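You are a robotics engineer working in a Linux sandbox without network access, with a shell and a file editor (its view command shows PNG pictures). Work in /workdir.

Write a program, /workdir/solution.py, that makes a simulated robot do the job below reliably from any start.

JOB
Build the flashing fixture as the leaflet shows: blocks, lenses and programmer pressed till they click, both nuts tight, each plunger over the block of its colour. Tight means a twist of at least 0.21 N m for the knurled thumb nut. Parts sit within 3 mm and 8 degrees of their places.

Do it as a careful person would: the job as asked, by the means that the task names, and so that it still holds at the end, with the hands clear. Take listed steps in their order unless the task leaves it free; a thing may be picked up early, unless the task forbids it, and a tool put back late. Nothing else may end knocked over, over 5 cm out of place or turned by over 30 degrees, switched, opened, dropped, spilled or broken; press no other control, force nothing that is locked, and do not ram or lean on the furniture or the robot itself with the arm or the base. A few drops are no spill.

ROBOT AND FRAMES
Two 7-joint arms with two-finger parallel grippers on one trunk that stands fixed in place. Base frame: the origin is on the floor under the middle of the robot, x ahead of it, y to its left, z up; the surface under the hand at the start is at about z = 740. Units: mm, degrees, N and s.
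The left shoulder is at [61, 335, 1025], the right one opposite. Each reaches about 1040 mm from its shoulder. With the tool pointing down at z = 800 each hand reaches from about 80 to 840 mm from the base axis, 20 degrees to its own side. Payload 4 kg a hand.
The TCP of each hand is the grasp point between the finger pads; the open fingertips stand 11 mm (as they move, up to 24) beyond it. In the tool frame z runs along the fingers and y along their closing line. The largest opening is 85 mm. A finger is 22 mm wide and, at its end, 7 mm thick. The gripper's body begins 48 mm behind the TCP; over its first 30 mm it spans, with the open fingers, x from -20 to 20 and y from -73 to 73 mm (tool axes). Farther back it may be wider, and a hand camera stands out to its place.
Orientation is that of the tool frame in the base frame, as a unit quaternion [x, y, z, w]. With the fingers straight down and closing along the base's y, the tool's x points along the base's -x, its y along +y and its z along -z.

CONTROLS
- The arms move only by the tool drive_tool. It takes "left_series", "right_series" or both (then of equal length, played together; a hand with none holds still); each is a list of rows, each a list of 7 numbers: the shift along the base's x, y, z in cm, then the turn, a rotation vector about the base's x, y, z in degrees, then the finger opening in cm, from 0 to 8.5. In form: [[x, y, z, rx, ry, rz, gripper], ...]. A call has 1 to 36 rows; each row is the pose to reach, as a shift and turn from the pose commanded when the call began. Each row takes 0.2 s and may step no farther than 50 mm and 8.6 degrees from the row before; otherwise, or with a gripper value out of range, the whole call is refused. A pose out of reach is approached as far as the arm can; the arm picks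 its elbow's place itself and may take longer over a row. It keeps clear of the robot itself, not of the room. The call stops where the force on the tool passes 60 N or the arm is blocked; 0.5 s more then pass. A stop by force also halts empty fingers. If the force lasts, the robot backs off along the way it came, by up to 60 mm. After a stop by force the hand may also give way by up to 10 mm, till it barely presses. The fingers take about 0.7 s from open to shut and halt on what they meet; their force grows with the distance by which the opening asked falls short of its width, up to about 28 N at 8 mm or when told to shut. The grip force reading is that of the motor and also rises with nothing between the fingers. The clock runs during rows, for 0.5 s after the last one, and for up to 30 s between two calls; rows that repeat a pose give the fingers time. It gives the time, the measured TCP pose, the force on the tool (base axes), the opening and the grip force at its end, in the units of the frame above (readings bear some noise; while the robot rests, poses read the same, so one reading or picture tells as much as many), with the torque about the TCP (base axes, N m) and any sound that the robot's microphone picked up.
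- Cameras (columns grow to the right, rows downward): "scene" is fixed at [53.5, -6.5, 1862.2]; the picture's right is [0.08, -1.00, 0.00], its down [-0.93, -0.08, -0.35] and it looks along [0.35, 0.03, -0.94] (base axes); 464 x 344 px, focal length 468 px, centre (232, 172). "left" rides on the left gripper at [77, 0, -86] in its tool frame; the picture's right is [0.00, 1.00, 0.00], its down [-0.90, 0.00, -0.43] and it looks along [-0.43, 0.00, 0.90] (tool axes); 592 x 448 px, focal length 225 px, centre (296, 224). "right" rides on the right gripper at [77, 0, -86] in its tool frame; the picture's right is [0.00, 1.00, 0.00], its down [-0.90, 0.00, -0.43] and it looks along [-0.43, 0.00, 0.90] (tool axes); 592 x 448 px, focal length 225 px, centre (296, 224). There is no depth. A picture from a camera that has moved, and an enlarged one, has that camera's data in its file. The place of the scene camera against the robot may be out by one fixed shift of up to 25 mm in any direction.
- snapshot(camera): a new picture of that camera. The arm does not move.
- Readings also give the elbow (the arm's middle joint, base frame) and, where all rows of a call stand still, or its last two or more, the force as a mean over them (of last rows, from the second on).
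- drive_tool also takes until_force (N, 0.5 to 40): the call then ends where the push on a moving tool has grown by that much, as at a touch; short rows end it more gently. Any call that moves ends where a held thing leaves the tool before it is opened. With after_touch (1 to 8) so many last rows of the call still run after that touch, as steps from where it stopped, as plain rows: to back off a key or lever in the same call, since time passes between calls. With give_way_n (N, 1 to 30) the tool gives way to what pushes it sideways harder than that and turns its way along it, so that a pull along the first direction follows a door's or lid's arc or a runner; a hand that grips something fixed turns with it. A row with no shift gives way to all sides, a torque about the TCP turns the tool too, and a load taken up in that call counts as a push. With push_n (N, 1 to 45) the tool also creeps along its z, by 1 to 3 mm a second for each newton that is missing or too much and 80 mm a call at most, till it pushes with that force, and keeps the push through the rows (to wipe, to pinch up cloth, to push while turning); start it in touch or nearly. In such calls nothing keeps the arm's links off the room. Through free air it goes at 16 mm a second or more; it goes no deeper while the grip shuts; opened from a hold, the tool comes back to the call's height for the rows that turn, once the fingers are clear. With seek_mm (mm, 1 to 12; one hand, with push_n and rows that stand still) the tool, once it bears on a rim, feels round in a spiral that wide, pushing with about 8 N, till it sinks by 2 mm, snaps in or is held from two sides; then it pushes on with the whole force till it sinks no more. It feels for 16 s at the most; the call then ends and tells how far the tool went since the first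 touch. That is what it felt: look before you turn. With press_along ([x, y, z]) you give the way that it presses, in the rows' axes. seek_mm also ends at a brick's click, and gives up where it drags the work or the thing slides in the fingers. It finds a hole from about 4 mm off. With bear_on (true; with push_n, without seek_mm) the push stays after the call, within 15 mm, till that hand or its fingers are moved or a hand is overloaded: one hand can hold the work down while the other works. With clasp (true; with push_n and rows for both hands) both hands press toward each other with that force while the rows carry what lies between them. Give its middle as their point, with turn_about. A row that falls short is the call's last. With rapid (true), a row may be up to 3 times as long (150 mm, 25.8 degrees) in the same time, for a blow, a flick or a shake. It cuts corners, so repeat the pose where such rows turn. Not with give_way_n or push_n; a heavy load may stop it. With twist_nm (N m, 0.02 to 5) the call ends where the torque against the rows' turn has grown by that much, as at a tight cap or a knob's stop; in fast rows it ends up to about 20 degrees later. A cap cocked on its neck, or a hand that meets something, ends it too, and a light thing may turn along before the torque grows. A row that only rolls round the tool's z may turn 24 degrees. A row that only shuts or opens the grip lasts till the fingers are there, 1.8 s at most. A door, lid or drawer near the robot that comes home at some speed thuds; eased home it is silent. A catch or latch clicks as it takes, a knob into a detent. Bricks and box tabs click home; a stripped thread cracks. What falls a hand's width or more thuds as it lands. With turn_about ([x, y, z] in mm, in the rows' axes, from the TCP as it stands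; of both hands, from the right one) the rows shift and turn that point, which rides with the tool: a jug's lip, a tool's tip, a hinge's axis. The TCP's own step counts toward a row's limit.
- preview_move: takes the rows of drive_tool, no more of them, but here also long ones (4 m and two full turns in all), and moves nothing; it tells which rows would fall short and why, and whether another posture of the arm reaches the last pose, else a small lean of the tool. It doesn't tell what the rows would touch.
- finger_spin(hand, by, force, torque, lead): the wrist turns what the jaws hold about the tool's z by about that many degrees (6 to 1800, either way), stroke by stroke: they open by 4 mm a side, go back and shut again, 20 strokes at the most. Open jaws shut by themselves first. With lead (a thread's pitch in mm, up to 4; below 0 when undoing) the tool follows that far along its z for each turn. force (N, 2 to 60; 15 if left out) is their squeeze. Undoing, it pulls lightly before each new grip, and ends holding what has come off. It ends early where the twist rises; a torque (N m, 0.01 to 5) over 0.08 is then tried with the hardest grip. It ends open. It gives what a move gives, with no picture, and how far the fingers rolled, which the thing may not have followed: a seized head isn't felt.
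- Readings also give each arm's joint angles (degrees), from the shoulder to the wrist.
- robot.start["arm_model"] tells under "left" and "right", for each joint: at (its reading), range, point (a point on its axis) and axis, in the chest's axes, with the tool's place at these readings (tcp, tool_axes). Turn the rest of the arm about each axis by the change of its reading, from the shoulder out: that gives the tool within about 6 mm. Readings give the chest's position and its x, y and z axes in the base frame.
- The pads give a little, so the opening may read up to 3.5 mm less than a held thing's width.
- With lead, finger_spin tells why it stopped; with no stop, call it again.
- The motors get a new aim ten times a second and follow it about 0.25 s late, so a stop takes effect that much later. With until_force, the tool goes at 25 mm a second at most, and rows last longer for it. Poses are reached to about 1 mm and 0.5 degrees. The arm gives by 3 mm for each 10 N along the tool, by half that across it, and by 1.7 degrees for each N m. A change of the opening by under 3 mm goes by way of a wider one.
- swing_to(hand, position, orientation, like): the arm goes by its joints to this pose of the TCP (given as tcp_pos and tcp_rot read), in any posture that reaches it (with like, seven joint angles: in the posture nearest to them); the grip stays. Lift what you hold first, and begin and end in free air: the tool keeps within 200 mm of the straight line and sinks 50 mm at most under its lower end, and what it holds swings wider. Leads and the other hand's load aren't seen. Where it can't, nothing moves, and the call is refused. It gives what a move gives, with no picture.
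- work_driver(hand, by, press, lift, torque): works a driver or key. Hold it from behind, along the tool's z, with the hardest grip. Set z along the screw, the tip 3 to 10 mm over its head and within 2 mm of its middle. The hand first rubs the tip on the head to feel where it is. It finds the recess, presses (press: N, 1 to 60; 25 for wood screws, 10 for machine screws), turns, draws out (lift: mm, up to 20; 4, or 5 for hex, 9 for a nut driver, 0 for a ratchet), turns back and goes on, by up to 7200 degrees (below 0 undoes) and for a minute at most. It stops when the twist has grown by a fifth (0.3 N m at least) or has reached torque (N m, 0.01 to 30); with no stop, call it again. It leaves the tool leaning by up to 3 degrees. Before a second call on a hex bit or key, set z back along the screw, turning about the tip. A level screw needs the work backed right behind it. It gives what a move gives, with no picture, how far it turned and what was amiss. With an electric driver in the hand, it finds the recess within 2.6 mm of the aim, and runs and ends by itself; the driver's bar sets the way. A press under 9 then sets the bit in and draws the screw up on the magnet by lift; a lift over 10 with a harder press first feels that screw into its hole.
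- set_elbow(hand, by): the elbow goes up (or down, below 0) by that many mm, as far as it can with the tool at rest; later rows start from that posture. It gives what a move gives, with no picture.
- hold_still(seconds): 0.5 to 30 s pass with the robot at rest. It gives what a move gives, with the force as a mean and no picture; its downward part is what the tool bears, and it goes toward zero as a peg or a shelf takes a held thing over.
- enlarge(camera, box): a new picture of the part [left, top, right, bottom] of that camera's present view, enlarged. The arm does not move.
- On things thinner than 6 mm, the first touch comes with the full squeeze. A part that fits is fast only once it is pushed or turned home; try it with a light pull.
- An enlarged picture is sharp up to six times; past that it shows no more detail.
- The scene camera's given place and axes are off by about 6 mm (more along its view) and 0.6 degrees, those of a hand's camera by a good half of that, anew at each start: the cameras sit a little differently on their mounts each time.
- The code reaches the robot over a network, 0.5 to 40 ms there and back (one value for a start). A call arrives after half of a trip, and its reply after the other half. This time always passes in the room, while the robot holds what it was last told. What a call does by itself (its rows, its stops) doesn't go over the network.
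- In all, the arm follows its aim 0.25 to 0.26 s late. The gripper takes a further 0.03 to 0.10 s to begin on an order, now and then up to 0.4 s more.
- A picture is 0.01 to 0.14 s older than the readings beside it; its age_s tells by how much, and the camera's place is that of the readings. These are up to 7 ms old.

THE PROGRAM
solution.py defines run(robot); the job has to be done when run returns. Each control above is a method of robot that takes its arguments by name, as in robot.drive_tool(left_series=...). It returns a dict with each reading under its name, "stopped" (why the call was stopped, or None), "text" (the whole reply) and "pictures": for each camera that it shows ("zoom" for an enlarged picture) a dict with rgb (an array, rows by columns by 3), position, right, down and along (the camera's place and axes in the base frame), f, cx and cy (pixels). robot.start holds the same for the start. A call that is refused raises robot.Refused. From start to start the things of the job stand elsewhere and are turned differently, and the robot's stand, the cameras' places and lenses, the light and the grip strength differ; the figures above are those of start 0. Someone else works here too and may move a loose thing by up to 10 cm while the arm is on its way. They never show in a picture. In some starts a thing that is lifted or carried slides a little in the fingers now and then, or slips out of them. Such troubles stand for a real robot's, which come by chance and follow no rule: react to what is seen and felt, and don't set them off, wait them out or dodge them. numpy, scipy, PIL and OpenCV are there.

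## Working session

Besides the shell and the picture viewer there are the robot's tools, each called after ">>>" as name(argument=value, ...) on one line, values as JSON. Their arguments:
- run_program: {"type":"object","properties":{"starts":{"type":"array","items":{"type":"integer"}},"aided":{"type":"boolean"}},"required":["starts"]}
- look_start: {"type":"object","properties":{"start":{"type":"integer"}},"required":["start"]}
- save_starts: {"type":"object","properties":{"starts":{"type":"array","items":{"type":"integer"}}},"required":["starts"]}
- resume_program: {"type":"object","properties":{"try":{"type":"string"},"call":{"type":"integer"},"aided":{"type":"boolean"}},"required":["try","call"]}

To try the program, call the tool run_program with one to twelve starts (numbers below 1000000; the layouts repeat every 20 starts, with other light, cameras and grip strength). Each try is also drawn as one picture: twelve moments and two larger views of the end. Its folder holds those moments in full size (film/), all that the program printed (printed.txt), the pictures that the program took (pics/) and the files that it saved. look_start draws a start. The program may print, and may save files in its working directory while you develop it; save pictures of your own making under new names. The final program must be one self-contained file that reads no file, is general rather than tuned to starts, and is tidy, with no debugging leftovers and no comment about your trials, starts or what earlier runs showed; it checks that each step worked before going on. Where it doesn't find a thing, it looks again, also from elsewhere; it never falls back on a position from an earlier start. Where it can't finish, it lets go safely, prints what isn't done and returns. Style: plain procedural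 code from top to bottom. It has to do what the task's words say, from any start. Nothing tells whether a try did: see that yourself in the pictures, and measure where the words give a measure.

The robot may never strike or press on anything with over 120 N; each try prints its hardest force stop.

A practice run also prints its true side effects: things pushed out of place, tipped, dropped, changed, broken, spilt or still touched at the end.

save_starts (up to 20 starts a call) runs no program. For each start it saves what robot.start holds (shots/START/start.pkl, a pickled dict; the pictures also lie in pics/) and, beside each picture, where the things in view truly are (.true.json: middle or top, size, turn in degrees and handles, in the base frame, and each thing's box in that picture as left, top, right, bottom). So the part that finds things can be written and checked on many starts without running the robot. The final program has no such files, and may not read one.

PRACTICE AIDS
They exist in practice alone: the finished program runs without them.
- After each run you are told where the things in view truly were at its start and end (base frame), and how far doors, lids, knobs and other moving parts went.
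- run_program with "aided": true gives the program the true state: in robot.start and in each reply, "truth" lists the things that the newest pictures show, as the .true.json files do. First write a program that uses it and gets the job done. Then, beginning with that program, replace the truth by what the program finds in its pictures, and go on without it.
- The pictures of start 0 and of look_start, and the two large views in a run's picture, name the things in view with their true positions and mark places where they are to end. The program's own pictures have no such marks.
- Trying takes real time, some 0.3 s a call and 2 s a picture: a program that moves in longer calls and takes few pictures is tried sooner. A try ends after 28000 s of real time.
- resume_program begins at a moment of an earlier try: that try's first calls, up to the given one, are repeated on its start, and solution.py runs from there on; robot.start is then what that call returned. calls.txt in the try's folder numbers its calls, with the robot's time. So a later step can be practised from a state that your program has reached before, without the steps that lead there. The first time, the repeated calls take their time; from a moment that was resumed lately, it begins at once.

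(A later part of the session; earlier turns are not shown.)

```bash
cd /workdir; cat src/f_work.py
```

```text
# ---------------------------------------------------------------- taking parts

def nearest_twin(thing, pose, like):
    """The twin of a pose that is turned most like another."""
    if pose[:3, 2] @ like[:3, 2] < 0 and thing.get("flips"):
        pose = pose @ shift(z=2 * thing["middle"][2]) @ turn(x=180)
    yaw = heading(pose[:3, :3].T @ like[:3, 0] + np.cross(pose[:3, :3].T @ like[:3, 1], UP))
    return pose @ turn(z=thing["period"] * round(yaw / thing["period"]) if thing["period"] else yaw)


def look_at(hand, thing, pose, margin):
    settle(hand)
    return take_picture(hand, apply(pose, thing["skin"]), margin)


def height_over(hand, pose):
    return measured(hand)[2, 3] - pose[2, 3]


def lower(hand, goal, force, step=5.0):
    """Moves the hand down to the goal till it feels a push. Gives how far above the goal it stays."""
    samples = robot_state[hand]["samples"]
    if "row's line" in str(move(hand, goal, step, until_force=force)["stopped"]):
        robot_state[hand].update(aim=at_height(goal, measured(hand)[2, 3]), samples=min(samples, 1))
    return height_over(hand, goal)


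def rise(hand, height):
    move(hand, shift(z=height) @ aim(hand), 20)


def gripping(hand, width):
    return -4 < reading(hand, "finger_gap") - width < 2.5


def give_up_held(hand):
    """Notes that the hand's thing has fallen, somewhere between where it was taken and here."""
    arm = robot_state[hand]
    here = apply(measured(hand) @ arm["grip"], arm["held"]["middle"])
    far = np.linalg.norm(here - arm["taken"]) > 130
    lose(arm["held"], [here, (arm["taken"] + here) / 2, arm["taken"]] if far else [here], "has slipped out")
    arm.update(held=None, grip=None)
    set_gap(hand, arm["width"] + 7)
    rise(hand, max(0, TABLE + 150 - aim(hand)[2, 3]))


def holding(hand):
    """Whether the fingers still have their thing."""
    if robot_state[hand]["held"] and not gripping(hand, robot_state[hand]["width"]):
        give_up_held(hand)
    return bool(robot_state[hand]["held"])


def pose_below(hand, thing):
    """Where a new picture shows a thing to be that the hand is about to take; None if it is gone."""
    was = thing["pose"]
    picture = look_at(hand, thing, was, 25)
    poses = [grounded(thing, fit(thing, guess, [picture], (4, 4, 0.2, 0.3, 0.3, 10), (2.5, 1.5, 1.0, 0.6))[0])
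             for guess in (was, slide(thing, was, picture, 12)[1])]
    pose = max(poses, key=lambda pose: rating(thing, pose, [picture]))
    log("PICK", name_of(thing), between(was, pose), rating(thing, pose, [picture]), truth_error(thing, pose)) #DEV
    return pose if rating(thing, pose, [picture]) > 0.42 else None


def grasp(hand, thing, start, plan):
    """Shuts the fingers on a thing and sees how it lies between them. True if it lies as it should."""
    set_gap(hand, 0)
    if not gripping(hand, plan["width"]):
        return False
    picture = look_at(hand, thing, start, 9)
    tool = picture["tool"]
    grip = nudged(plan["grip"], between(plan["grip"], inverse(tool) @ start) * (1, 0, 1, 0, 1, 0))
    pose = fit(thing, tool @ grip, [picture], (2, 2, 0.1, 0.1, 0.1, 0.1), (2.5, 1.5, 0.8, 0.5, 0.4))[0]
    borne = support(thing, pose, picture)[0]
    log("GRIP", name_of(thing), between(grip, inverse(tool) @ pose), borne) #DEV
    if borne < 0.42 or apart(pose, tool @ grip) > 3:
        return False
    robot_state[hand].update(held=thing, grip=inverse(tool) @ pose, width=plan["width"], borne=borne,
                             taken=middle_of(thing), aslant=tilt_of(start) > 1)
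    return True


def take(thing, plan):
    """Grasps a thing as planned. True if it is in the hand."""
    hand, failed = plan["hand"], robot_state[plan["hand"]]["failed"]
    goal = plan["start"] @ inverse(plan["grip"])
    if not travel(hand, shift(z=HOVER) @ goal, plan["gap"]):
        failed.append(goal)
        return False
    was, pose = middle_of(thing), pose_below(hand, thing)
    if pose is None:
        failed.append(goal)
        lose(thing, [was])
        return False
    thing["pose"] = pose
    start = nearest_twin(thing, pose, plan["start"])
    if np.linalg.norm(middle_of(thing) - was) > 4 or np.abs(between(plan["start"], start)[3:]).max() > 8:
        return False
    if lower(hand, start @ inverse(plan["grip"]), 6) < 4 and grasp(hand, thing, start, plan):
        thing["pose"] = None
        return True
    failed.append(goal)
    set_gap(hand, plan["gap"])
    rise(hand, HOVER)
    lose(thing, [was], "was not grasped")
    return False


def lift(hand):
    """Lifts the thing just grasped clear of all round it. True if it is still in the hand.

    A plate or bar that is caught aslant on the posts is first turned level, which frees it.
    """
    thing, pose, points = robot_state[hand]["held"], measured(hand) @ robot_state[hand]["grip"], cloud()
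    if "surround" in thing and apart(pose, thing_of("base")["pose"]) < 5 and tilt_of(pose) > 1:
        level = shift(*pose[:3, 3]) @ turn(z=heading(pose[:3, 0]))
        move(hand, level @ inverse(pose) @ aim(hand))
    heights = [z for z in np.arange(HOVER, 130, 15) if clearance(thing["solids"], shift(z=z) @ pose, points) > 5]
    rise(hand, min(heights, default=HOVER))
    return holding(hand)


def pivot_of(thing, grip, width):
    """The point, in the tool's frame, about which a thing can pitch between the fingers."""
    _, _, low, high = min(thing["holds"], key=lambda hold: abs(hold[1] - width))
    band = apply(grip, np.outer(np.linspace(low, high, 21), UP))
    near = np.argsort(np.linalg.norm(band - (0, 0, fingertip_reach(width) - 6), axis=1))
    return shift(*band[near[:int(np.clip(250 / (high - low), 1, 21))]].mean(0))


def refitted(thing, grip, picture, guesses, give):
    """The best of the grips fitted from these guesses, which may pitch by give degrees, and its score."""
    tool, slack, results = picture["tool"], (1.5, 0.4, 3, 0.1, give, 0.1), []
    for guess in guesses:
        pose = fit(thing, tool @ guess, [picture], slack, (2.5, 1.5, 1, 0.7, 0.5, 0.4), tool[:3, :3])[0]
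        change = np.abs(between(grip, inverse(tool) @ pose)[[0, 2, 4]])
        doubt = min(np.square(change / (16, 50, 60 if give > 2 else 30)).sum(), 0.2)
        results.append((support(thing, pose, picture)[0] - doubt, inverse(tool) @ pose))
    return max(results, key=lambda result: result[0])


def look_in_hand(hand):
    """Checks how the thing lies in the hand, and follows it where it has slid or pitched between the fingers."""
    arm = robot_state[hand]
    thing, grip = arm["held"], arm["grip"]
    picture = look_at(hand, thing, measured(hand) @ grip, 12)
    tool, pivot = picture["tool"], pivot_of(thing, grip, arm["width"])
    pose = fit(thing, tool @ grip, [picture], (0.02, 0.5, 3, 0.1, 0.1, 0.1), (1.5, 0.8, 0.5, 0.4), tool[:3, :3])[0]
    borne, slid = support(thing, pose, picture)[0], np.linalg.norm(between(tool @ grip, pose)[:3]) > 1.0
    log("HAND", name_of(thing), between(grip, inverse(tool) @ pose)[:3], borne, truth_error(thing, tool @ grip)) #DEV
    options = [(support(thing, tool @ grip, picture)[0] + 0.04, grip)] if not slid else []
    if slid or borne < 0.8 * arm["borne"]:
        guesses = [shift(x, 0, z) @ grip for x in (0, -4, 4) for z in range(-9, 16, 3)]
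        options.append(refitted(thing, grip, picture, guesses, 2))
    for span in (24, 96):
        lacking = max(score for score, _ in options) < 0.75 * arm["borne"]
        if lacking or (span == 24 and arm["aslant"]):
            guesses = [pivot @ turn(y=pitch) @ inverse(pivot) @ grip for pitch in range(-span, span + 1, 8)]
            options.append(refitted(thing, grip, picture, guesses, 8))
    score, best = max(options, key=lambda option: option[0])
    log("SLID", between(grip, best), score, truth_error(thing, tool @ best)) if best is not grip else 0 #DEV
    if best is not grip and score > 0.35:
        arm.update(grip=best, borne=score)


def loosen(hand):
    """Takes the load off the fingers and opens them a little."""
    drive(hand, [at_height(aim(hand), measured(hand)[2, 3])] * 3, robot_state[hand]["width"] + 7)


def let_go(hand):
    """Leaves the held thing where it is and draws the hand up."""
    arm = robot_state[hand]
    arm["held"]["pose"] = measured(hand) @ arm["grip"]
    arm.update(held=None, grip=None)
    loosen(hand)
    rise(hand, HOVER)


def set_down(hand, pose):
    """Carries the held thing to a free place and leaves it there in this pose."""
    arm = robot_state[hand]
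    thing = arm["held"]
    there = travel(hand, shift(z=30) @ pose @ inverse(arm["grip"]))
    if holding(hand) and there:
        look_in_hand(hand)
        goal = pose @ inverse(arm["grip"])
        if workable(hand, goal) and lower(hand, shift(z=7) @ goal, 5) < 2:
            lower(hand, shift(z=-5) @ goal, 3, 1.0)
        if holding(hand) and height_over(hand, goal) < 8:
            let_go(hand)
            thing.update(pose=pose, sure=False)


def put_back(hand, start):
    """Sets the held thing down on a free spot, in the best rest that the hand can give it; or else in its old place."""
    arm = robot_state[hand]
    thing, points = arm["held"], cloud(arm["held"])
    for *tilt, period in thing["rests"]:
        for spot in free_spots(thing):
            poses = [twin for yaw in range(0, max(period, 1), 30)
                     for twin in twins(thing, lying(thing, spot, turn(*tilt), yaw))]
            pose = best_stance(stances(hand, poses, arm["grip"], 30), arm["grip"], arm["width"],
                               nearby(points, shift(*spot)), [(0, 0.0, arm["width"] + 7)], 0.1, 20)[1]
            if pose is not None:
                set_down(hand, pose)
            if not arm["held"]:
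                return
    set_down(hand, start)


# ---------------------------------------------------------------- fitting parts

STROKE = 82.0
LEAD = 1.25
TWISTS = (0.32, 0.24)


def seats():
    """The places of the parts in the leaflet's order.

    Each lies on a host; a part goes depth mm into it, and may slide the last slide mm by itself.
    """
    table = [("block", colour, "base", (x, 0, DECK), 6, 0, "click") for colour, x in SOCKETS.items()]
    table += [("programmer", "orange", "base", (*HEADER, DECK + 0.8), 6.5, 0, "click")]
    table += [("lens", colour, "base", (*LAMPS[colour], DECK + 3), 10, 0, "click") for colour in ("red", "green")]
    table += [("bush", "brass", "base", (x, 0, DECK), 92, 21, "slide") for x in POSTS]
    table += [("plate", "orange", "base", (0, 0, DECK + 16), 76, 0, "slide")]
    table += [("ring", "white", "plate", (x, 0, 1.3), 6.7, 0, "slide") for x in SOCKETS.values()]
    table += [("sleeve", "dark", "base", (x, 0, DECK + 24), 68, 9, "slide") for x in POSTS]
    table += [("bar", "bright", "base", (0, 0, DECK + 64), 28, 0, "slide")]
    table += [("nut", "white", "base", (x, 0, DECK + 74), 18, 0, "screw") for x in POSTS]
    table += [("plunger", colour, "bar", (x, 0, 10), 38, 15, "slide") for colour, x in SOCKETS.items()]
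    return [dict(kind=kind, paint=paint, host=thing_of(host), place=shift(*place), depth=depth, slide=slide, way=way)
            for kind, paint, host, place, depth, slide, way in table]


def move_base(pose):
    """Gives the base a new pose; what is fitted goes along with it."""
    base = thing_of("base")
    for thing in things:
        if thing["fitted"]:
            thing["pose"] = pose @ inverse(base["pose"]) @ thing["pose"]
    base["pose"] = pose


def find_base():
    """Finds the base again after it has been moved."""
    base = thing_of("base")
    found = dict(base, pose=None)
    was, base["pose"] = base["pose"], None
    find_large(found, look_about(was[:3, 3], 280), 0.35)
    base["pose"] = was
    log("BASE", found["pose"] is not None and between(was, found["pose"])) #DEV
    if found["pose"] is not None:
        move_base(nearest_twin(dict(period=180), found["pose"], was))


def look_at_seat(hand, seat):
    """Measures anew where the base and the seat's host stand. False if the base is not where it was."""
    base, host = thing_of("base"), seat["host"]
    margin = 70 if host is base and seat["place"][0, 3] else 125
    picture = take_picture(hand, seat["pose"][:3, 3] + np.outer((0, seat["depth"]), UP), margin)
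    pose = fit(base, base["pose"], [picture], (1.5, 1.5, 0.1, 0.03, 0.03, 0.5), (4, 2.5, 1.5, 0.8, 0.5))[0]
    log("HOST", between(base["pose"], pose)[[0, 1, 5]], support(base, pose, picture), truth_error(base, pose)) #DEV
    if support(base, pose, picture)[0] < 0.35:
        return False
    move_base(pose)
    if host is not base:
        pose = fit(host, host["pose"], [picture], (0.4, 0.4, 0.1, 0.03, 0.03, 0.2), (1.0, 0.7, 0.5))[0]
        log("HOST2", between(host["pose"], pose)[[0, 1, 5]], support(host, pose, picture), truth_error(host, pose)) #DEV
        if support(host, pose, picture)[0] > 0.45 and apart(pose, host["pose"]) < 1.2:
            host["pose"] = pose
    seat["pose"] = host["pose"] @ seat["place"]
    return True


def clear_height(hand, pose, lowest):
    """The least height above a pose at which no post hides the held thing from the camera."""
    arm, base = robot_state[hand], thing_of("base")
    for height in np.arange(lowest, lowest + 100, 15):
        local = inverse(base["pose"]) @ shift(z=height) @ pose
        eye = (local @ inverse(arm["grip"]) @ arm["mount"])[:3, 3]
        posts = [rod(16, 0, 120, x) for x in POSTS if abs(x - local[0, 3]) > 20 and arm["held"]["radius"] < 60]
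        if not posts or not hidden_by(posts, eye, apply(local, arm["held"]["skin"])).any():
            break
    return height


def feel_for_hole(hand, goal, force):
    """Feels round for the hole with a part that is caught on its rim. Gives the goal below where the hand ends."""
    reply = drive(hand, [aim(hand)] * 2, push_n=force, seek_mm=3, press_along=[0, 0, -1])
    forget_aim(hand)
    log("SEEK", between(goal, measured(hand)), reading(hand, "force"), reply["stopped"]) #DEV
    return shift(*(measured(hand)[:2, 3] - goal[:2, 3])) @ goal


def slide_in(hand, goal, depth, lowest, enough):
    """Feeds a part in gently, down to the lowest height above its seat. True if it gets low enough."""
    last = np.inf
    for _ in range(6):
        entry = max(depth - 8, lowest)
        if height_over(hand, goal) < entry + 2 or lower(hand, shift(z=entry) @ goal, 7, 1.0) < 2:
            if entry > lowest or height_over(hand, goal) > enough:
                lower(hand, shift(z=lowest) @ goal, 8, 2.5)
        above = height_over(hand, goal)
        log("FEED", above, reading(hand, "force")) #DEV
        if above < enough or not gripping(hand, robot_state[hand]["width"]):
            break
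        if last - above < 1:
            goal = feel_for_hole(hand, goal, 5)
        else:
            goal = shift(*GIVE * (1, 1, 0) * reading(hand, "force")) @ goal
        last = above
    return height_over(hand, goal) < enough


def clicked():
    return robot_state["heard"].rfind("snap") > robot_state["heard"].rfind("pop")


def press_in(hand, goal, depth):
    """Presses a part down till it clicks, at need with the fingers set higher on it. True if it clicked."""
    arm, raised = robot_state[hand], False
    for force in (12, 16, 16, 20):
        lower(hand, shift(z=-2 - force / 3.3) @ at_height(goal, min(goal[2, 3], aim(hand)[2, 3])), force, 1.0)
        log("PRESS", force, height_over(hand, goal), robot_state["heard"]) #DEV
        if clicked() or not gripping(hand, arm["width"]):
            break
        if height_over(hand, goal) > depth - 2.5:
            goal = feel_for_hole(hand, goal, 10)
        elif force > 12 and not raised:
            pose, raised = measured(hand) @ arm["grip"], True
            loosen(hand)
            move(hand, shift(z=2.5) @ aim(hand))
            set_gap(hand, 0)
            goal, arm["grip"] = goal @ arm["grip"] @ inverse(pose) @ measured(hand), inverse(measured(hand)) @ pose
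            log("RAISED", between(turn(), arm["grip"])) #DEV
    return clicked()


def roll_to(hand, point, roll, step, lead=0.0, **options):
    """Rolls the upright tool at a point to an angle, in rows of step degrees, along a thread with this lead."""
    start = roll_of(hand, aim(hand))
    rolls = np.linspace(start, roll, 2 + int(abs(roll - start) / step))
    return drive(hand, [tool_pose(hand, point + lead * (r - start) / 360 * UP, r) for r in rolls], **options)


def regrip(hand, point):
    """Opens the fingers, rolls them back for a new stroke, and shuts them. True if they have the nut."""
    set_gap(hand, robot_state[hand]["width"] + 9)
    roll_to(hand, point, STROKE, 23.5)
    set_gap(hand, 0)
    return gripping(hand, robot_state[hand]["width"])


def spin_tight(hand, seat):
    """Spins the nut on its thread down, stroke by stroke, and twists it tight. True if the wrist felt the twist."""
    arm = robot_state[hand]
    nut = measured(hand) @ arm["grip"]
    point = np.array([*(nut[:2, 3] + seat["pose"][:2, 3]) / 2, measured(hand)[2, 3]])
    lowest = point[2] - nut[2, 3] + seat["pose"][2, 3] + 1.5
    for stroke in range(24):
        if stroke and not regrip(hand, point):
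            return False
        stopped = roll_to(hand, point, -STROKE, 23.5, LEAD, twist_nm=0.13)["stopped"]
        point[2] = max(point[2] - LEAD * 2 * STROKE / 360, lowest)
        for twist in TWISTS if stopped else ():
            if regrip(hand, point) and "torque" in str(roll_to(hand, point, STROKE - 66, 2, twist_nm=twist)["stopped"]):
                log("TIGHT", stroke, twist, reading(hand, "grip_force"), STROKE - roll_of(hand, aim(hand))) #DEV
                return True
            log("SLIP", stroke, twist, reading(hand, "grip_force")) #DEV
    return False


def pose_in_seat(hand, thing, seat):
    """The pose in which a new picture shows a part to be in or over its seat; None if it isn't there."""
    picture = look_at(hand, thing, seat["pose"], 15 + seat["slide"])
    poses = [fit(thing, shift(z=z) @ seat["pose"], [picture], (0.4, 0.4, 1.5, 0.3, 0.3, 1))[0]
             for z in np.arange(0, min(seat["depth"] + 3, 40), 3)]
    scores = [support(thing, pose, picture)[0] for pose in poses]
    pose = poses[np.argmax(np.add(scores, 0.1 * (np.arange(len(poses)) == 0)))]
    log("END", name_of(thing), between(seat["pose"], pose)[:3], np.array(scores), truth_error(thing, pose)) #DEV
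    return pose if max(scores) > 0.45 else None


def is_seated(pose, seat):
    return pose is not None and np.linalg.norm(pose[:3, 3] - seat["pose"][:3, 3]) < 2.5 and tilt_of(pose) < 5


def mark_fitted(thing, pose, seat):
    thing.update(pose=shift(*pose[:2, 3], seat["pose"][2, 3]) @ turn(z=heading(pose[:3, 0])), fitted=True)


def follow_seat(hand, seat):
    """Measures the seat anew from where the hand hovers over it; if the base has been moved, the hand goes along."""
    if not look_at_seat(hand, seat):
        hover = inverse(seat["pose"]) @ aim(hand)
        rise(hand, max(0, TABLE + 200 - aim(hand)[2, 3]))
        find_base()
        seat["pose"] = seat["host"]["pose"] @ seat["place"]
        if travel(hand, seat["pose"] @ hover):
            settle(hand)
            look_at_seat(hand, seat)


def workable(hand, goal):
    """Whether the arm reaches a pose, with room for its wrist."""
    return strain(hand, goal) < 1.1 and clearance(WRIST_SOLIDS, goal, cloud(robot_state[hand]["held"])) > 0


def feed_in(plan):
    """Carries the held part to its seat and feeds it in. True if it is in."""
    hand, seat, end = plan["hand"], plan["seat"], plan["end"]
    arm, depth = robot_state[hand], seat["depth"]
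    for _ in range(4):
        there = travel(hand, shift(z=clear_height(hand, end, depth + 14)) @ end @ inverse(arm["grip"]))
        if not holding(hand) or not there:
            return False
        look_in_hand(hand)
        follow_seat(hand, seat)
        if not holding(hand):
            return False
        end = nearest_twin(arm["held"], seat["pose"], end)
        goal = end @ inverse(arm["grip"])
        if not workable(hand, shift(z=max(plan["release"], 0)) @ goal):
            return False
        if apart(goal, aim(hand)) > 15 or angle(goal[:3, 2], aim(hand)[:3, 2]) > 6:
            continue
        move(hand, at_height(goal, aim(hand)[2, 3]), 10)
        if arm["samples"] < 4:
            settle(hand)
        lower(hand, shift(z=depth + 5) @ goal, 6)
        if not holding(hand):
            return False
        log("ENTER", between(shift(z=depth + 5) @ goal, measured(hand))) #DEV
        if seat["way"] == "click":
            inside = press_in(hand, goal, depth)
        elif seat["way"] == "screw":
            inside = slide_in(hand, goal, depth, 5, 11.5)
        else:
            inside = slide_in(hand, goal, depth, plan["release"] or -1.5, plan["release"] + min(6, depth - 3))
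        log("HOME", inside, between(goal, measured(hand)), reading(hand, "force")) #DEV
        if not holding(hand) or inside:
            return bool(arm["held"])
        move(hand, at_height(aim(hand), goal[2, 3] + depth + 14), 10)
    return False


def make_fast(hand, thing, seat):
    """Tightens the held part in its seat if it is a nut, lets go, and checks it. True if it is fitted."""
    tight = seat["way"] != "screw" or spin_tight(hand, seat)
    let_go(hand)
    pose = pose_in_seat(hand, thing, seat)
    if not is_seated(pose, seat):
        follow_seat(hand, seat)
        pose = pose_in_seat(hand, thing, seat)
    fitted = clicked() if seat["way"] == "click" else tight and is_seated(pose, seat)
    if fitted:
        mark_fitted(thing, pose if is_seated(pose, seat) else seat["pose"], seat)
    elif pose is None:
        lose(thing, [seat["pose"][:3, 3]], "is not in its seat")
    else:
        thing.update(pose=pose, sure=True)
    return fitted


def parts_for(seat):
    return [thing for thing in loose_parts() if (thing["kind"], thing["paint"]) == (seat["kind"], seat["paint"])]


def locate(seat):
    """Makes sure where the parts for a seat are, and where any that got lost. True if one has fallen home."""
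    seat["pose"] = seat["host"]["pose"] @ seat["place"]
    for thing in parts_for(seat):
        last_seen = thing["places"] if thing["pose"] is None else [middle_of(thing)]
        if not thing["sure"] and any(np.linalg.norm(place[:2] - seat["pose"][:2, 3]) < 30 for place in last_seen):
            inspect_seat(thing, seat)
            thing["places"] = [] if thing["sure"] else last_seen
        if is_seated(thing["pose"], seat) and (seat["way"] == "slide" or seat["way"] == "click" and clicked()):
            mark_fitted(thing, thing["pose"], seat)
            return True
    for thing in parts_for(seat) + [thing for thing in loose_parts() if thing["places"]]:
        if not thing["sure"]:
            search(thing)
    return False


def choose(seat):
    """The part to move next for a seat's sake, and the plan for it; None and None if there is none."""
    wanted = [thing for thing in parts_for(seat) if thing["pose"] is not None]
    there = [thing for thing in wanted if apart(thing["pose"], seat["pose"]) < 10]
    for plan_for in (plan_hard_move,) if there and seat["way"] == "screw" else PLANNERS:
        plans = [(thing, plan_for(thing, thing["pose"], seat)) for thing in there or wanted]
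        if any(plan for _, plan in plans):
            return min((pair for pair in plans if pair[1]), key=lambda pair: pair[1]["cost"])
    for other in loose_parts():
        if other["pose"] is not None and any(0 < apart(other["pose"], thing["pose"]) < 55 for thing in wanted):
            plan = plan_aside(other)
            if plan:
                return other, plan
    return None, None


def forget_failures():
    for hand in HANDS:
        robot_state[hand]["failed"] = []


def assemble(seat):
    """Brings a part to its seat. True if it is fitted."""
    forget_failures()
    robot_state["heard"], doubts = "", 0
    for _ in range(14):
        if locate(seat):
            return True
        thing, plan = choose(seat)
        if plan is None:
            log("NOPLAN", name_of(seat)) #DEV
            doubts += 1
            if doubts > 3:
                return False
            forget_failures()
            for thing in parts_for(seat):
                thing["sure"] = False
            continue
        hand, start = plan["hand"], plan["start"]
        log("JOB", name_of(thing), plan["seat"]["way"], hand, round(plan["cost"], 1), plan["release"], between(turn(), plan["grip"])) #DEV
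        on_thread = seat["way"] == "screw" and apart(start, seat["pose"]) < 3 and start[2, 3] < seat["pose"][2, 3] + 11
        if not take(thing, plan) or not (on_thread or lift(hand)):
            continue
        if plan["seat"] is not seat:
            set_down(hand, plan["end"])
        elif not (on_thread or feed_in(plan)):
            robot_state[hand]["failed"].append(plan["end"] @ inverse(plan["grip"]))
        elif make_fast(hand, thing, seat):
            return True
        if holding(hand):
            put_back(hand, start)
        if holding(hand):
            return False
    return False


# ---------------------------------------------------------------- the job

def withdraw():
    """Lowers whatever is still held till it rests, lets go of it, and takes both hands away from the work."""
    for hand in HANDS:
        if holding(hand):
            lower(hand, at_height(aim(hand), TABLE), 4)
            let_go(hand)
    for hand in HANDS:
        travel(hand, park_pose(hand))


def run(robot):
    connect(robot)
    to_do = seats()
    try:
        if survey():
            dump_state(len(to_do)) #DEV
            while to_do and assemble(to_do[0]):
                to_do.pop(0)
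                dump_state(len(to_do)) #DEV
    except robot.Refused as refusal:
        print("The robot refused a call:", refusal)
    with suppress(robot.Refused):
        withdraw()
    print("Not done: " + ", ".join(map(name_of, to_do)) if to_do else "The fixture is built.")
```

```bash
cd /workdir; cat src/e_search.py
```

```text
# ---------------------------------------------------------------- looking for things

def thing_of(kind):
    return next(thing for thing in things if thing["kind"] == kind)


def name_of(thing):
    return f"{thing['paint']} {thing['kind']}" if thing["kind"] in ("block", "lens", "plunger") else thing["kind"]


def loose_parts():
    """The parts that are neither fitted nor in a hand."""
    return [thing for thing in things if "holds" in thing and not thing["fitted"]
            and all(robot_state[hand]["held"] is not thing for hand in HANDS)]


def hands_for(place):
    """The hands, the one that reaches a place more easily first; a busy one last."""
    return sorted(HANDS, key=lambda hand: abs(np.linalg.norm(place[:2] - robot_state[hand]["shoulder"][:2]) - 480)
                  + np.linalg.norm(place - aim(hand)[:3, 3]) / 4 + 500 * bool(robot_state[hand]["held"]))


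def lose(thing, places, how="is not where it was"):
    """Notes that a thing is no longer where it was, and where to look for it first."""
    log("LOSE", name_of(thing), np.round(places), truth_error(thing, shift(*places[0]))) #DEV
    print(f"The {name_of(thing)} {how}; looking for it.")
    thing.update(pose=None, fitted=False, sure=False, places=list(places))


def overview(offset=0):
    """Pictures of the whole table from high up."""
    pictures = []
    for hand, side in zip(HANDS, (1, -1)):
        for x, y in ((360, 450), (360, 150), (620, 150), (620, 450), (860, 450), (860, 150)):
            pictures.append(look_down(hand, np.array([x - offset, side * (y + offset), TABLE]), 440, 250, square=True))
    return [picture for picture in pictures if picture]


def update_from(pictures):
    """Gives up the loose parts that the pictures don't show in their places, and looks in them for all lost ones."""
    for thing in loose_parts():
        if thing["pose"] is not None and max(support(thing, thing["pose"], picture)[1] for picture in pictures) > 0.85:
            views = showing(pictures, thing, thing["pose"])
            if rating(thing, settle_on(thing, thing["pose"], views), views) < 0.25:
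                lose(thing, [middle_of(thing)])
    lost = [thing for thing in loose_parts() if thing["pose"] is None]
    for thing in lost:
        if "surround" in thing:
            find_large(thing, pictures, 0.45)
    for any_way in (False, True):
        find_small([thing for thing in lost if "surround" not in thing], pictures, any_way)
    for thing in lost:
        thing["sure"] = False


def close_views(thing, place, margin):
    """Pictures of a place from three sides."""
    pictures = []
    for hand in hands_for(place):
        if len(pictures) < 2:
            pictures += look_round(hand, place, 190 + thing["radius"], margin + thing["radius"], 3, thing)
    return pictures


def inspect(thing, place):
    """Looks closely at a place for a thing that may lie there any way up. True if it does."""
    pictures = close_views(thing, place, 40)
    if not pictures:
        return thing["pose"] is not None
    thing["pose"] = None
    if "surround" in thing:
        find_large(thing, pictures, 0.45)
    else:
        find_small([thing], pictures, True, thing["paint"])
    log("INSPECT", name_of(thing), len(pictures), thing["pose"] is not None and (thing["score"], tilt_of(thing["pose"]), truth_error(thing, thing["pose"]))) #DEV
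    return thing["pose"] is not None


def inspect_seat(thing, seat):
    """Looks closely for a part that may have fallen into its seat or be caught on the way, and notes its pose."""
    pictures = close_views(thing, middle_of(thing, seat["pose"]) + seat["depth"] / 2 * UP, 30 + seat["depth"] / 2)
    thing["pose"], found = None, []
    for z in np.arange(0, seat["depth"] + 3, 4):
        for slack, reaches in (((1, 1, 2, 1, 1, 2), (2.5, 1.5, 0.8, 0.5)),
                               ((2, 2, 2, 8, 8, 8), (3, 2.5, 2.5, 1.5, 1.5, 0.8, 0.5))):
            pose = fit(thing, shift(z=z) @ seat["pose"], pictures, slack, reaches)[0]
            found.append((rating(thing, pose, pictures) - slack[3] / 100, pose))
    score, pose = max(found, key=lambda item: item[0])
    log("INSEAT", name_of(thing), len(pictures), score, between(seat["pose"], pose), truth_error(thing, pose)) #DEV
    if score > 0.6:
        thing.update(pose=pose, sure=True, places=[])


def look_about(place, half_size):
    """A picture of the table round a place, by whichever hand gets there, in a list."""
    for hand in hands_for(place):
        picture = look_down(hand, np.array([*place[:2], TABLE]), 350, half_size)
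        if picture:
            return [picture]
    return []


def rounds(thing, pictures):
    """Pictures to look for a thing in: those given, new ones round its last places, then ones of the whole table."""
    places = thing["places"] if thing["pose"] is None else [middle_of(thing)]
    yield pictures
    for place in places:
        yield look_about(place, 160 + thing["radius"])
    yield overview(40)


def leads(thing, pictures):
    """The places where a thing seems to be, the likeliest first."""
    for views in rounds(thing, pictures):
        if thing["pose"] is None and views:
            update_from(views)
        if thing["pose"] is not None:
            yield middle_of(thing)
        yield from unexplained(thing, views)[:3]


def search(thing, pictures=()):
    """Makes sure of a thing's pose, by a close look at each place where it seems to be."""
    score, pose = 0.0, None
    for place in leads(thing, pictures):
        if inspect(thing, place) and thing["score"] > score:
            score, pose = thing["score"], thing["pose"]
        thing["pose"] = None
        if score > (0.62 if thing["paint"] == "white" else 0):
            break
    thing.update(pose=pose, sure=pose is not None, places=[])
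    log("SEARCH", name_of(thing), thing["sure"]) #DEV


def survey():
    """Finds the things on the table and calibrates the hand cameras on the base. False if there is no base."""
    for hand in HANDS:
        swing_aside(hand)
    base, pictures = thing_of("base"), []
    for offset in (0, 70):
        pictures += overview(offset)
        if not pictures:
            continue
        for hand in HANDS:
            own = [picture for picture in pictures if picture["hand"] == hand]
            robot_state[hand]["grey"] = table_grey(own or pictures)
        find_large(thing_of("leaflet"), pictures, 0.15)
        find_large(base, pictures, 0.3)
        if base["pose"] is not None:
            break
    else:
        return False
    deck = apply(base["pose"], DECK * UP)
    calibrate(base, pictures + [view for hand in HANDS[::-1] for view in look_round(hand, deck, 270, 100, 4, base)])
    log("CAL", [between(MOUNT, robot_state[hand]["mount"]) for hand in HANDS], truth_error(base, base["pose"])) #DEV
    for kind, least in (("plate", 0.4), ("bar", 0.4), ("rack tray", 0.3), ("rail tray", 0.3), ("leaflet", 0.15)):
        find_large(thing_of(kind), pictures, least)
    log("LARGE", [round(thing.get("score", 0), 2) for thing in things[:6]]) #DEV
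    find_table(pictures)
    find_small([thing for thing in loose_parts() if "surround" not in thing], pictures)
    log("SMALL", [(name_of(thing), round(thing.get("score", 0), 2)) for thing in loose_parts() if not thing["sure"]]) #DEV
    for thing in loose_parts():
        if thing["pose"] is None:
            search(thing, pictures)
    return True
```

```bash
cd /workdir; tail -90 runs/027_start528/calls.txt | cut -c1-220; ls runs/027_start528 runs/027_start528/film; ls runs/027_start528/pics | wc -l
```

```text
407 927.1 s hold_still
408 927.1 s enlarge
409 930.5 s drive_tool
410 931.5 s hold_still
411 931.5 s enlarge
412 942.3 s drive_tool
413 949.1 s drive_tool
414 950.1 s hold_still
415 950.1 s enlarge
416 953.4 s drive_tool
417 954.7 s drive_tool
418 955.7 s hold_still
419 955.7 s enlarge
420 957.1 s drive_tool
421 959.5 s drive_tool
422 960.5 s hold_still
423 960.5 s enlarge
424 960.5 s enlarge
425 961.3 s drive_tool
426 962.2 s drive_tool
427 965.3 s drive_tool
428 966.0 s drive_tool
429 967.1 s drive_tool
430 968.5 s drive_tool
431 969.5 s hold_still
432 969.5 s enlarge
433 975.7 s drive_tool
434 983.3 s drive_tool
435 984.3 s hold_still
436 984.3 s enlarge
437 987.5 s drive_tool
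438 988.8 s drive_tool
439 989.8 s hold_still
440 989.8 s enlarge
441 991.2 s drive_tool
442 993.3 s drive_tool
443 994.3 s hold_still
444 994.3 s enlarge
445 994.4 s enlarge
446 995.2 s drive_tool
447 996.1 s drive_tool
448 999.2 s drive_tool
449 999.9 s drive_tool
450 1001.0 s drive_tool
451 1002.4 s drive_tool
452 1003.4 s hold_still
453 1003.4 s enlarge
454 1011.2 s drive_tool
455 1016.8 s drive_tool
456 1017.8 s hold_still
457 1017.8 s enlarge
458 1021.0 s drive_tool
459 1022.3 s drive_tool
460 1023.3 s hold_still
461 1023.3 s enlarge
462 1024.7 s drive_tool
463 1026.9 s drive_tool
464 1027.9 s hold_still
465 1027.9 s enlarge
466 1027.9 s enlarge
467 1028.7 s drive_tool
468 1029.6 s drive_tool
469 1032.7 s drive_tool
470 1038.2 s drive_tool
471 1039.3 s drive_tool
472 1040.7 s drive_tool
473 1041.7 s hold_still
474 1041.7 s enlarge
475 1044.9 s drive_tool
476 1045.9 s hold_still
477 1045.9 s enlarge
478 1049.3 s drive_tool
479 1050.4 s drive_tool
480 1051.4 s hold_still
481 1051.4 s enlarge
482 1052.8 s drive_tool
483 1056.3 s drive_tool
484 1057.3 s hold_still
485 1057.3 s enlarge
486 1057.3 s enlarge
487 1058.1 s drive_tool
488 1059.0 s drive_tool
489 1062.1 s drive_tool
490 1067.6 s drive_tool
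491 1068.8 s drive_tool
492 1070.1 s drive_tool
493 1071.1 s hold_still
494 1071.1 s enlarge
495 1088.7 s drive_tool
496 1089.4 s drive_tool
runs/027_start528:
calls.txt
film
film.png
pics
printed.txt
solution.py

runs/027_start528/film:
00_0s.png
01_31s.png
02_76s.png
03_106s.png
04_190s.png
05_248s.png
06_354s.png
07_441s.png
08_613s.png
09_772s.png
10_1021s.png
11_1089s.png
238
```

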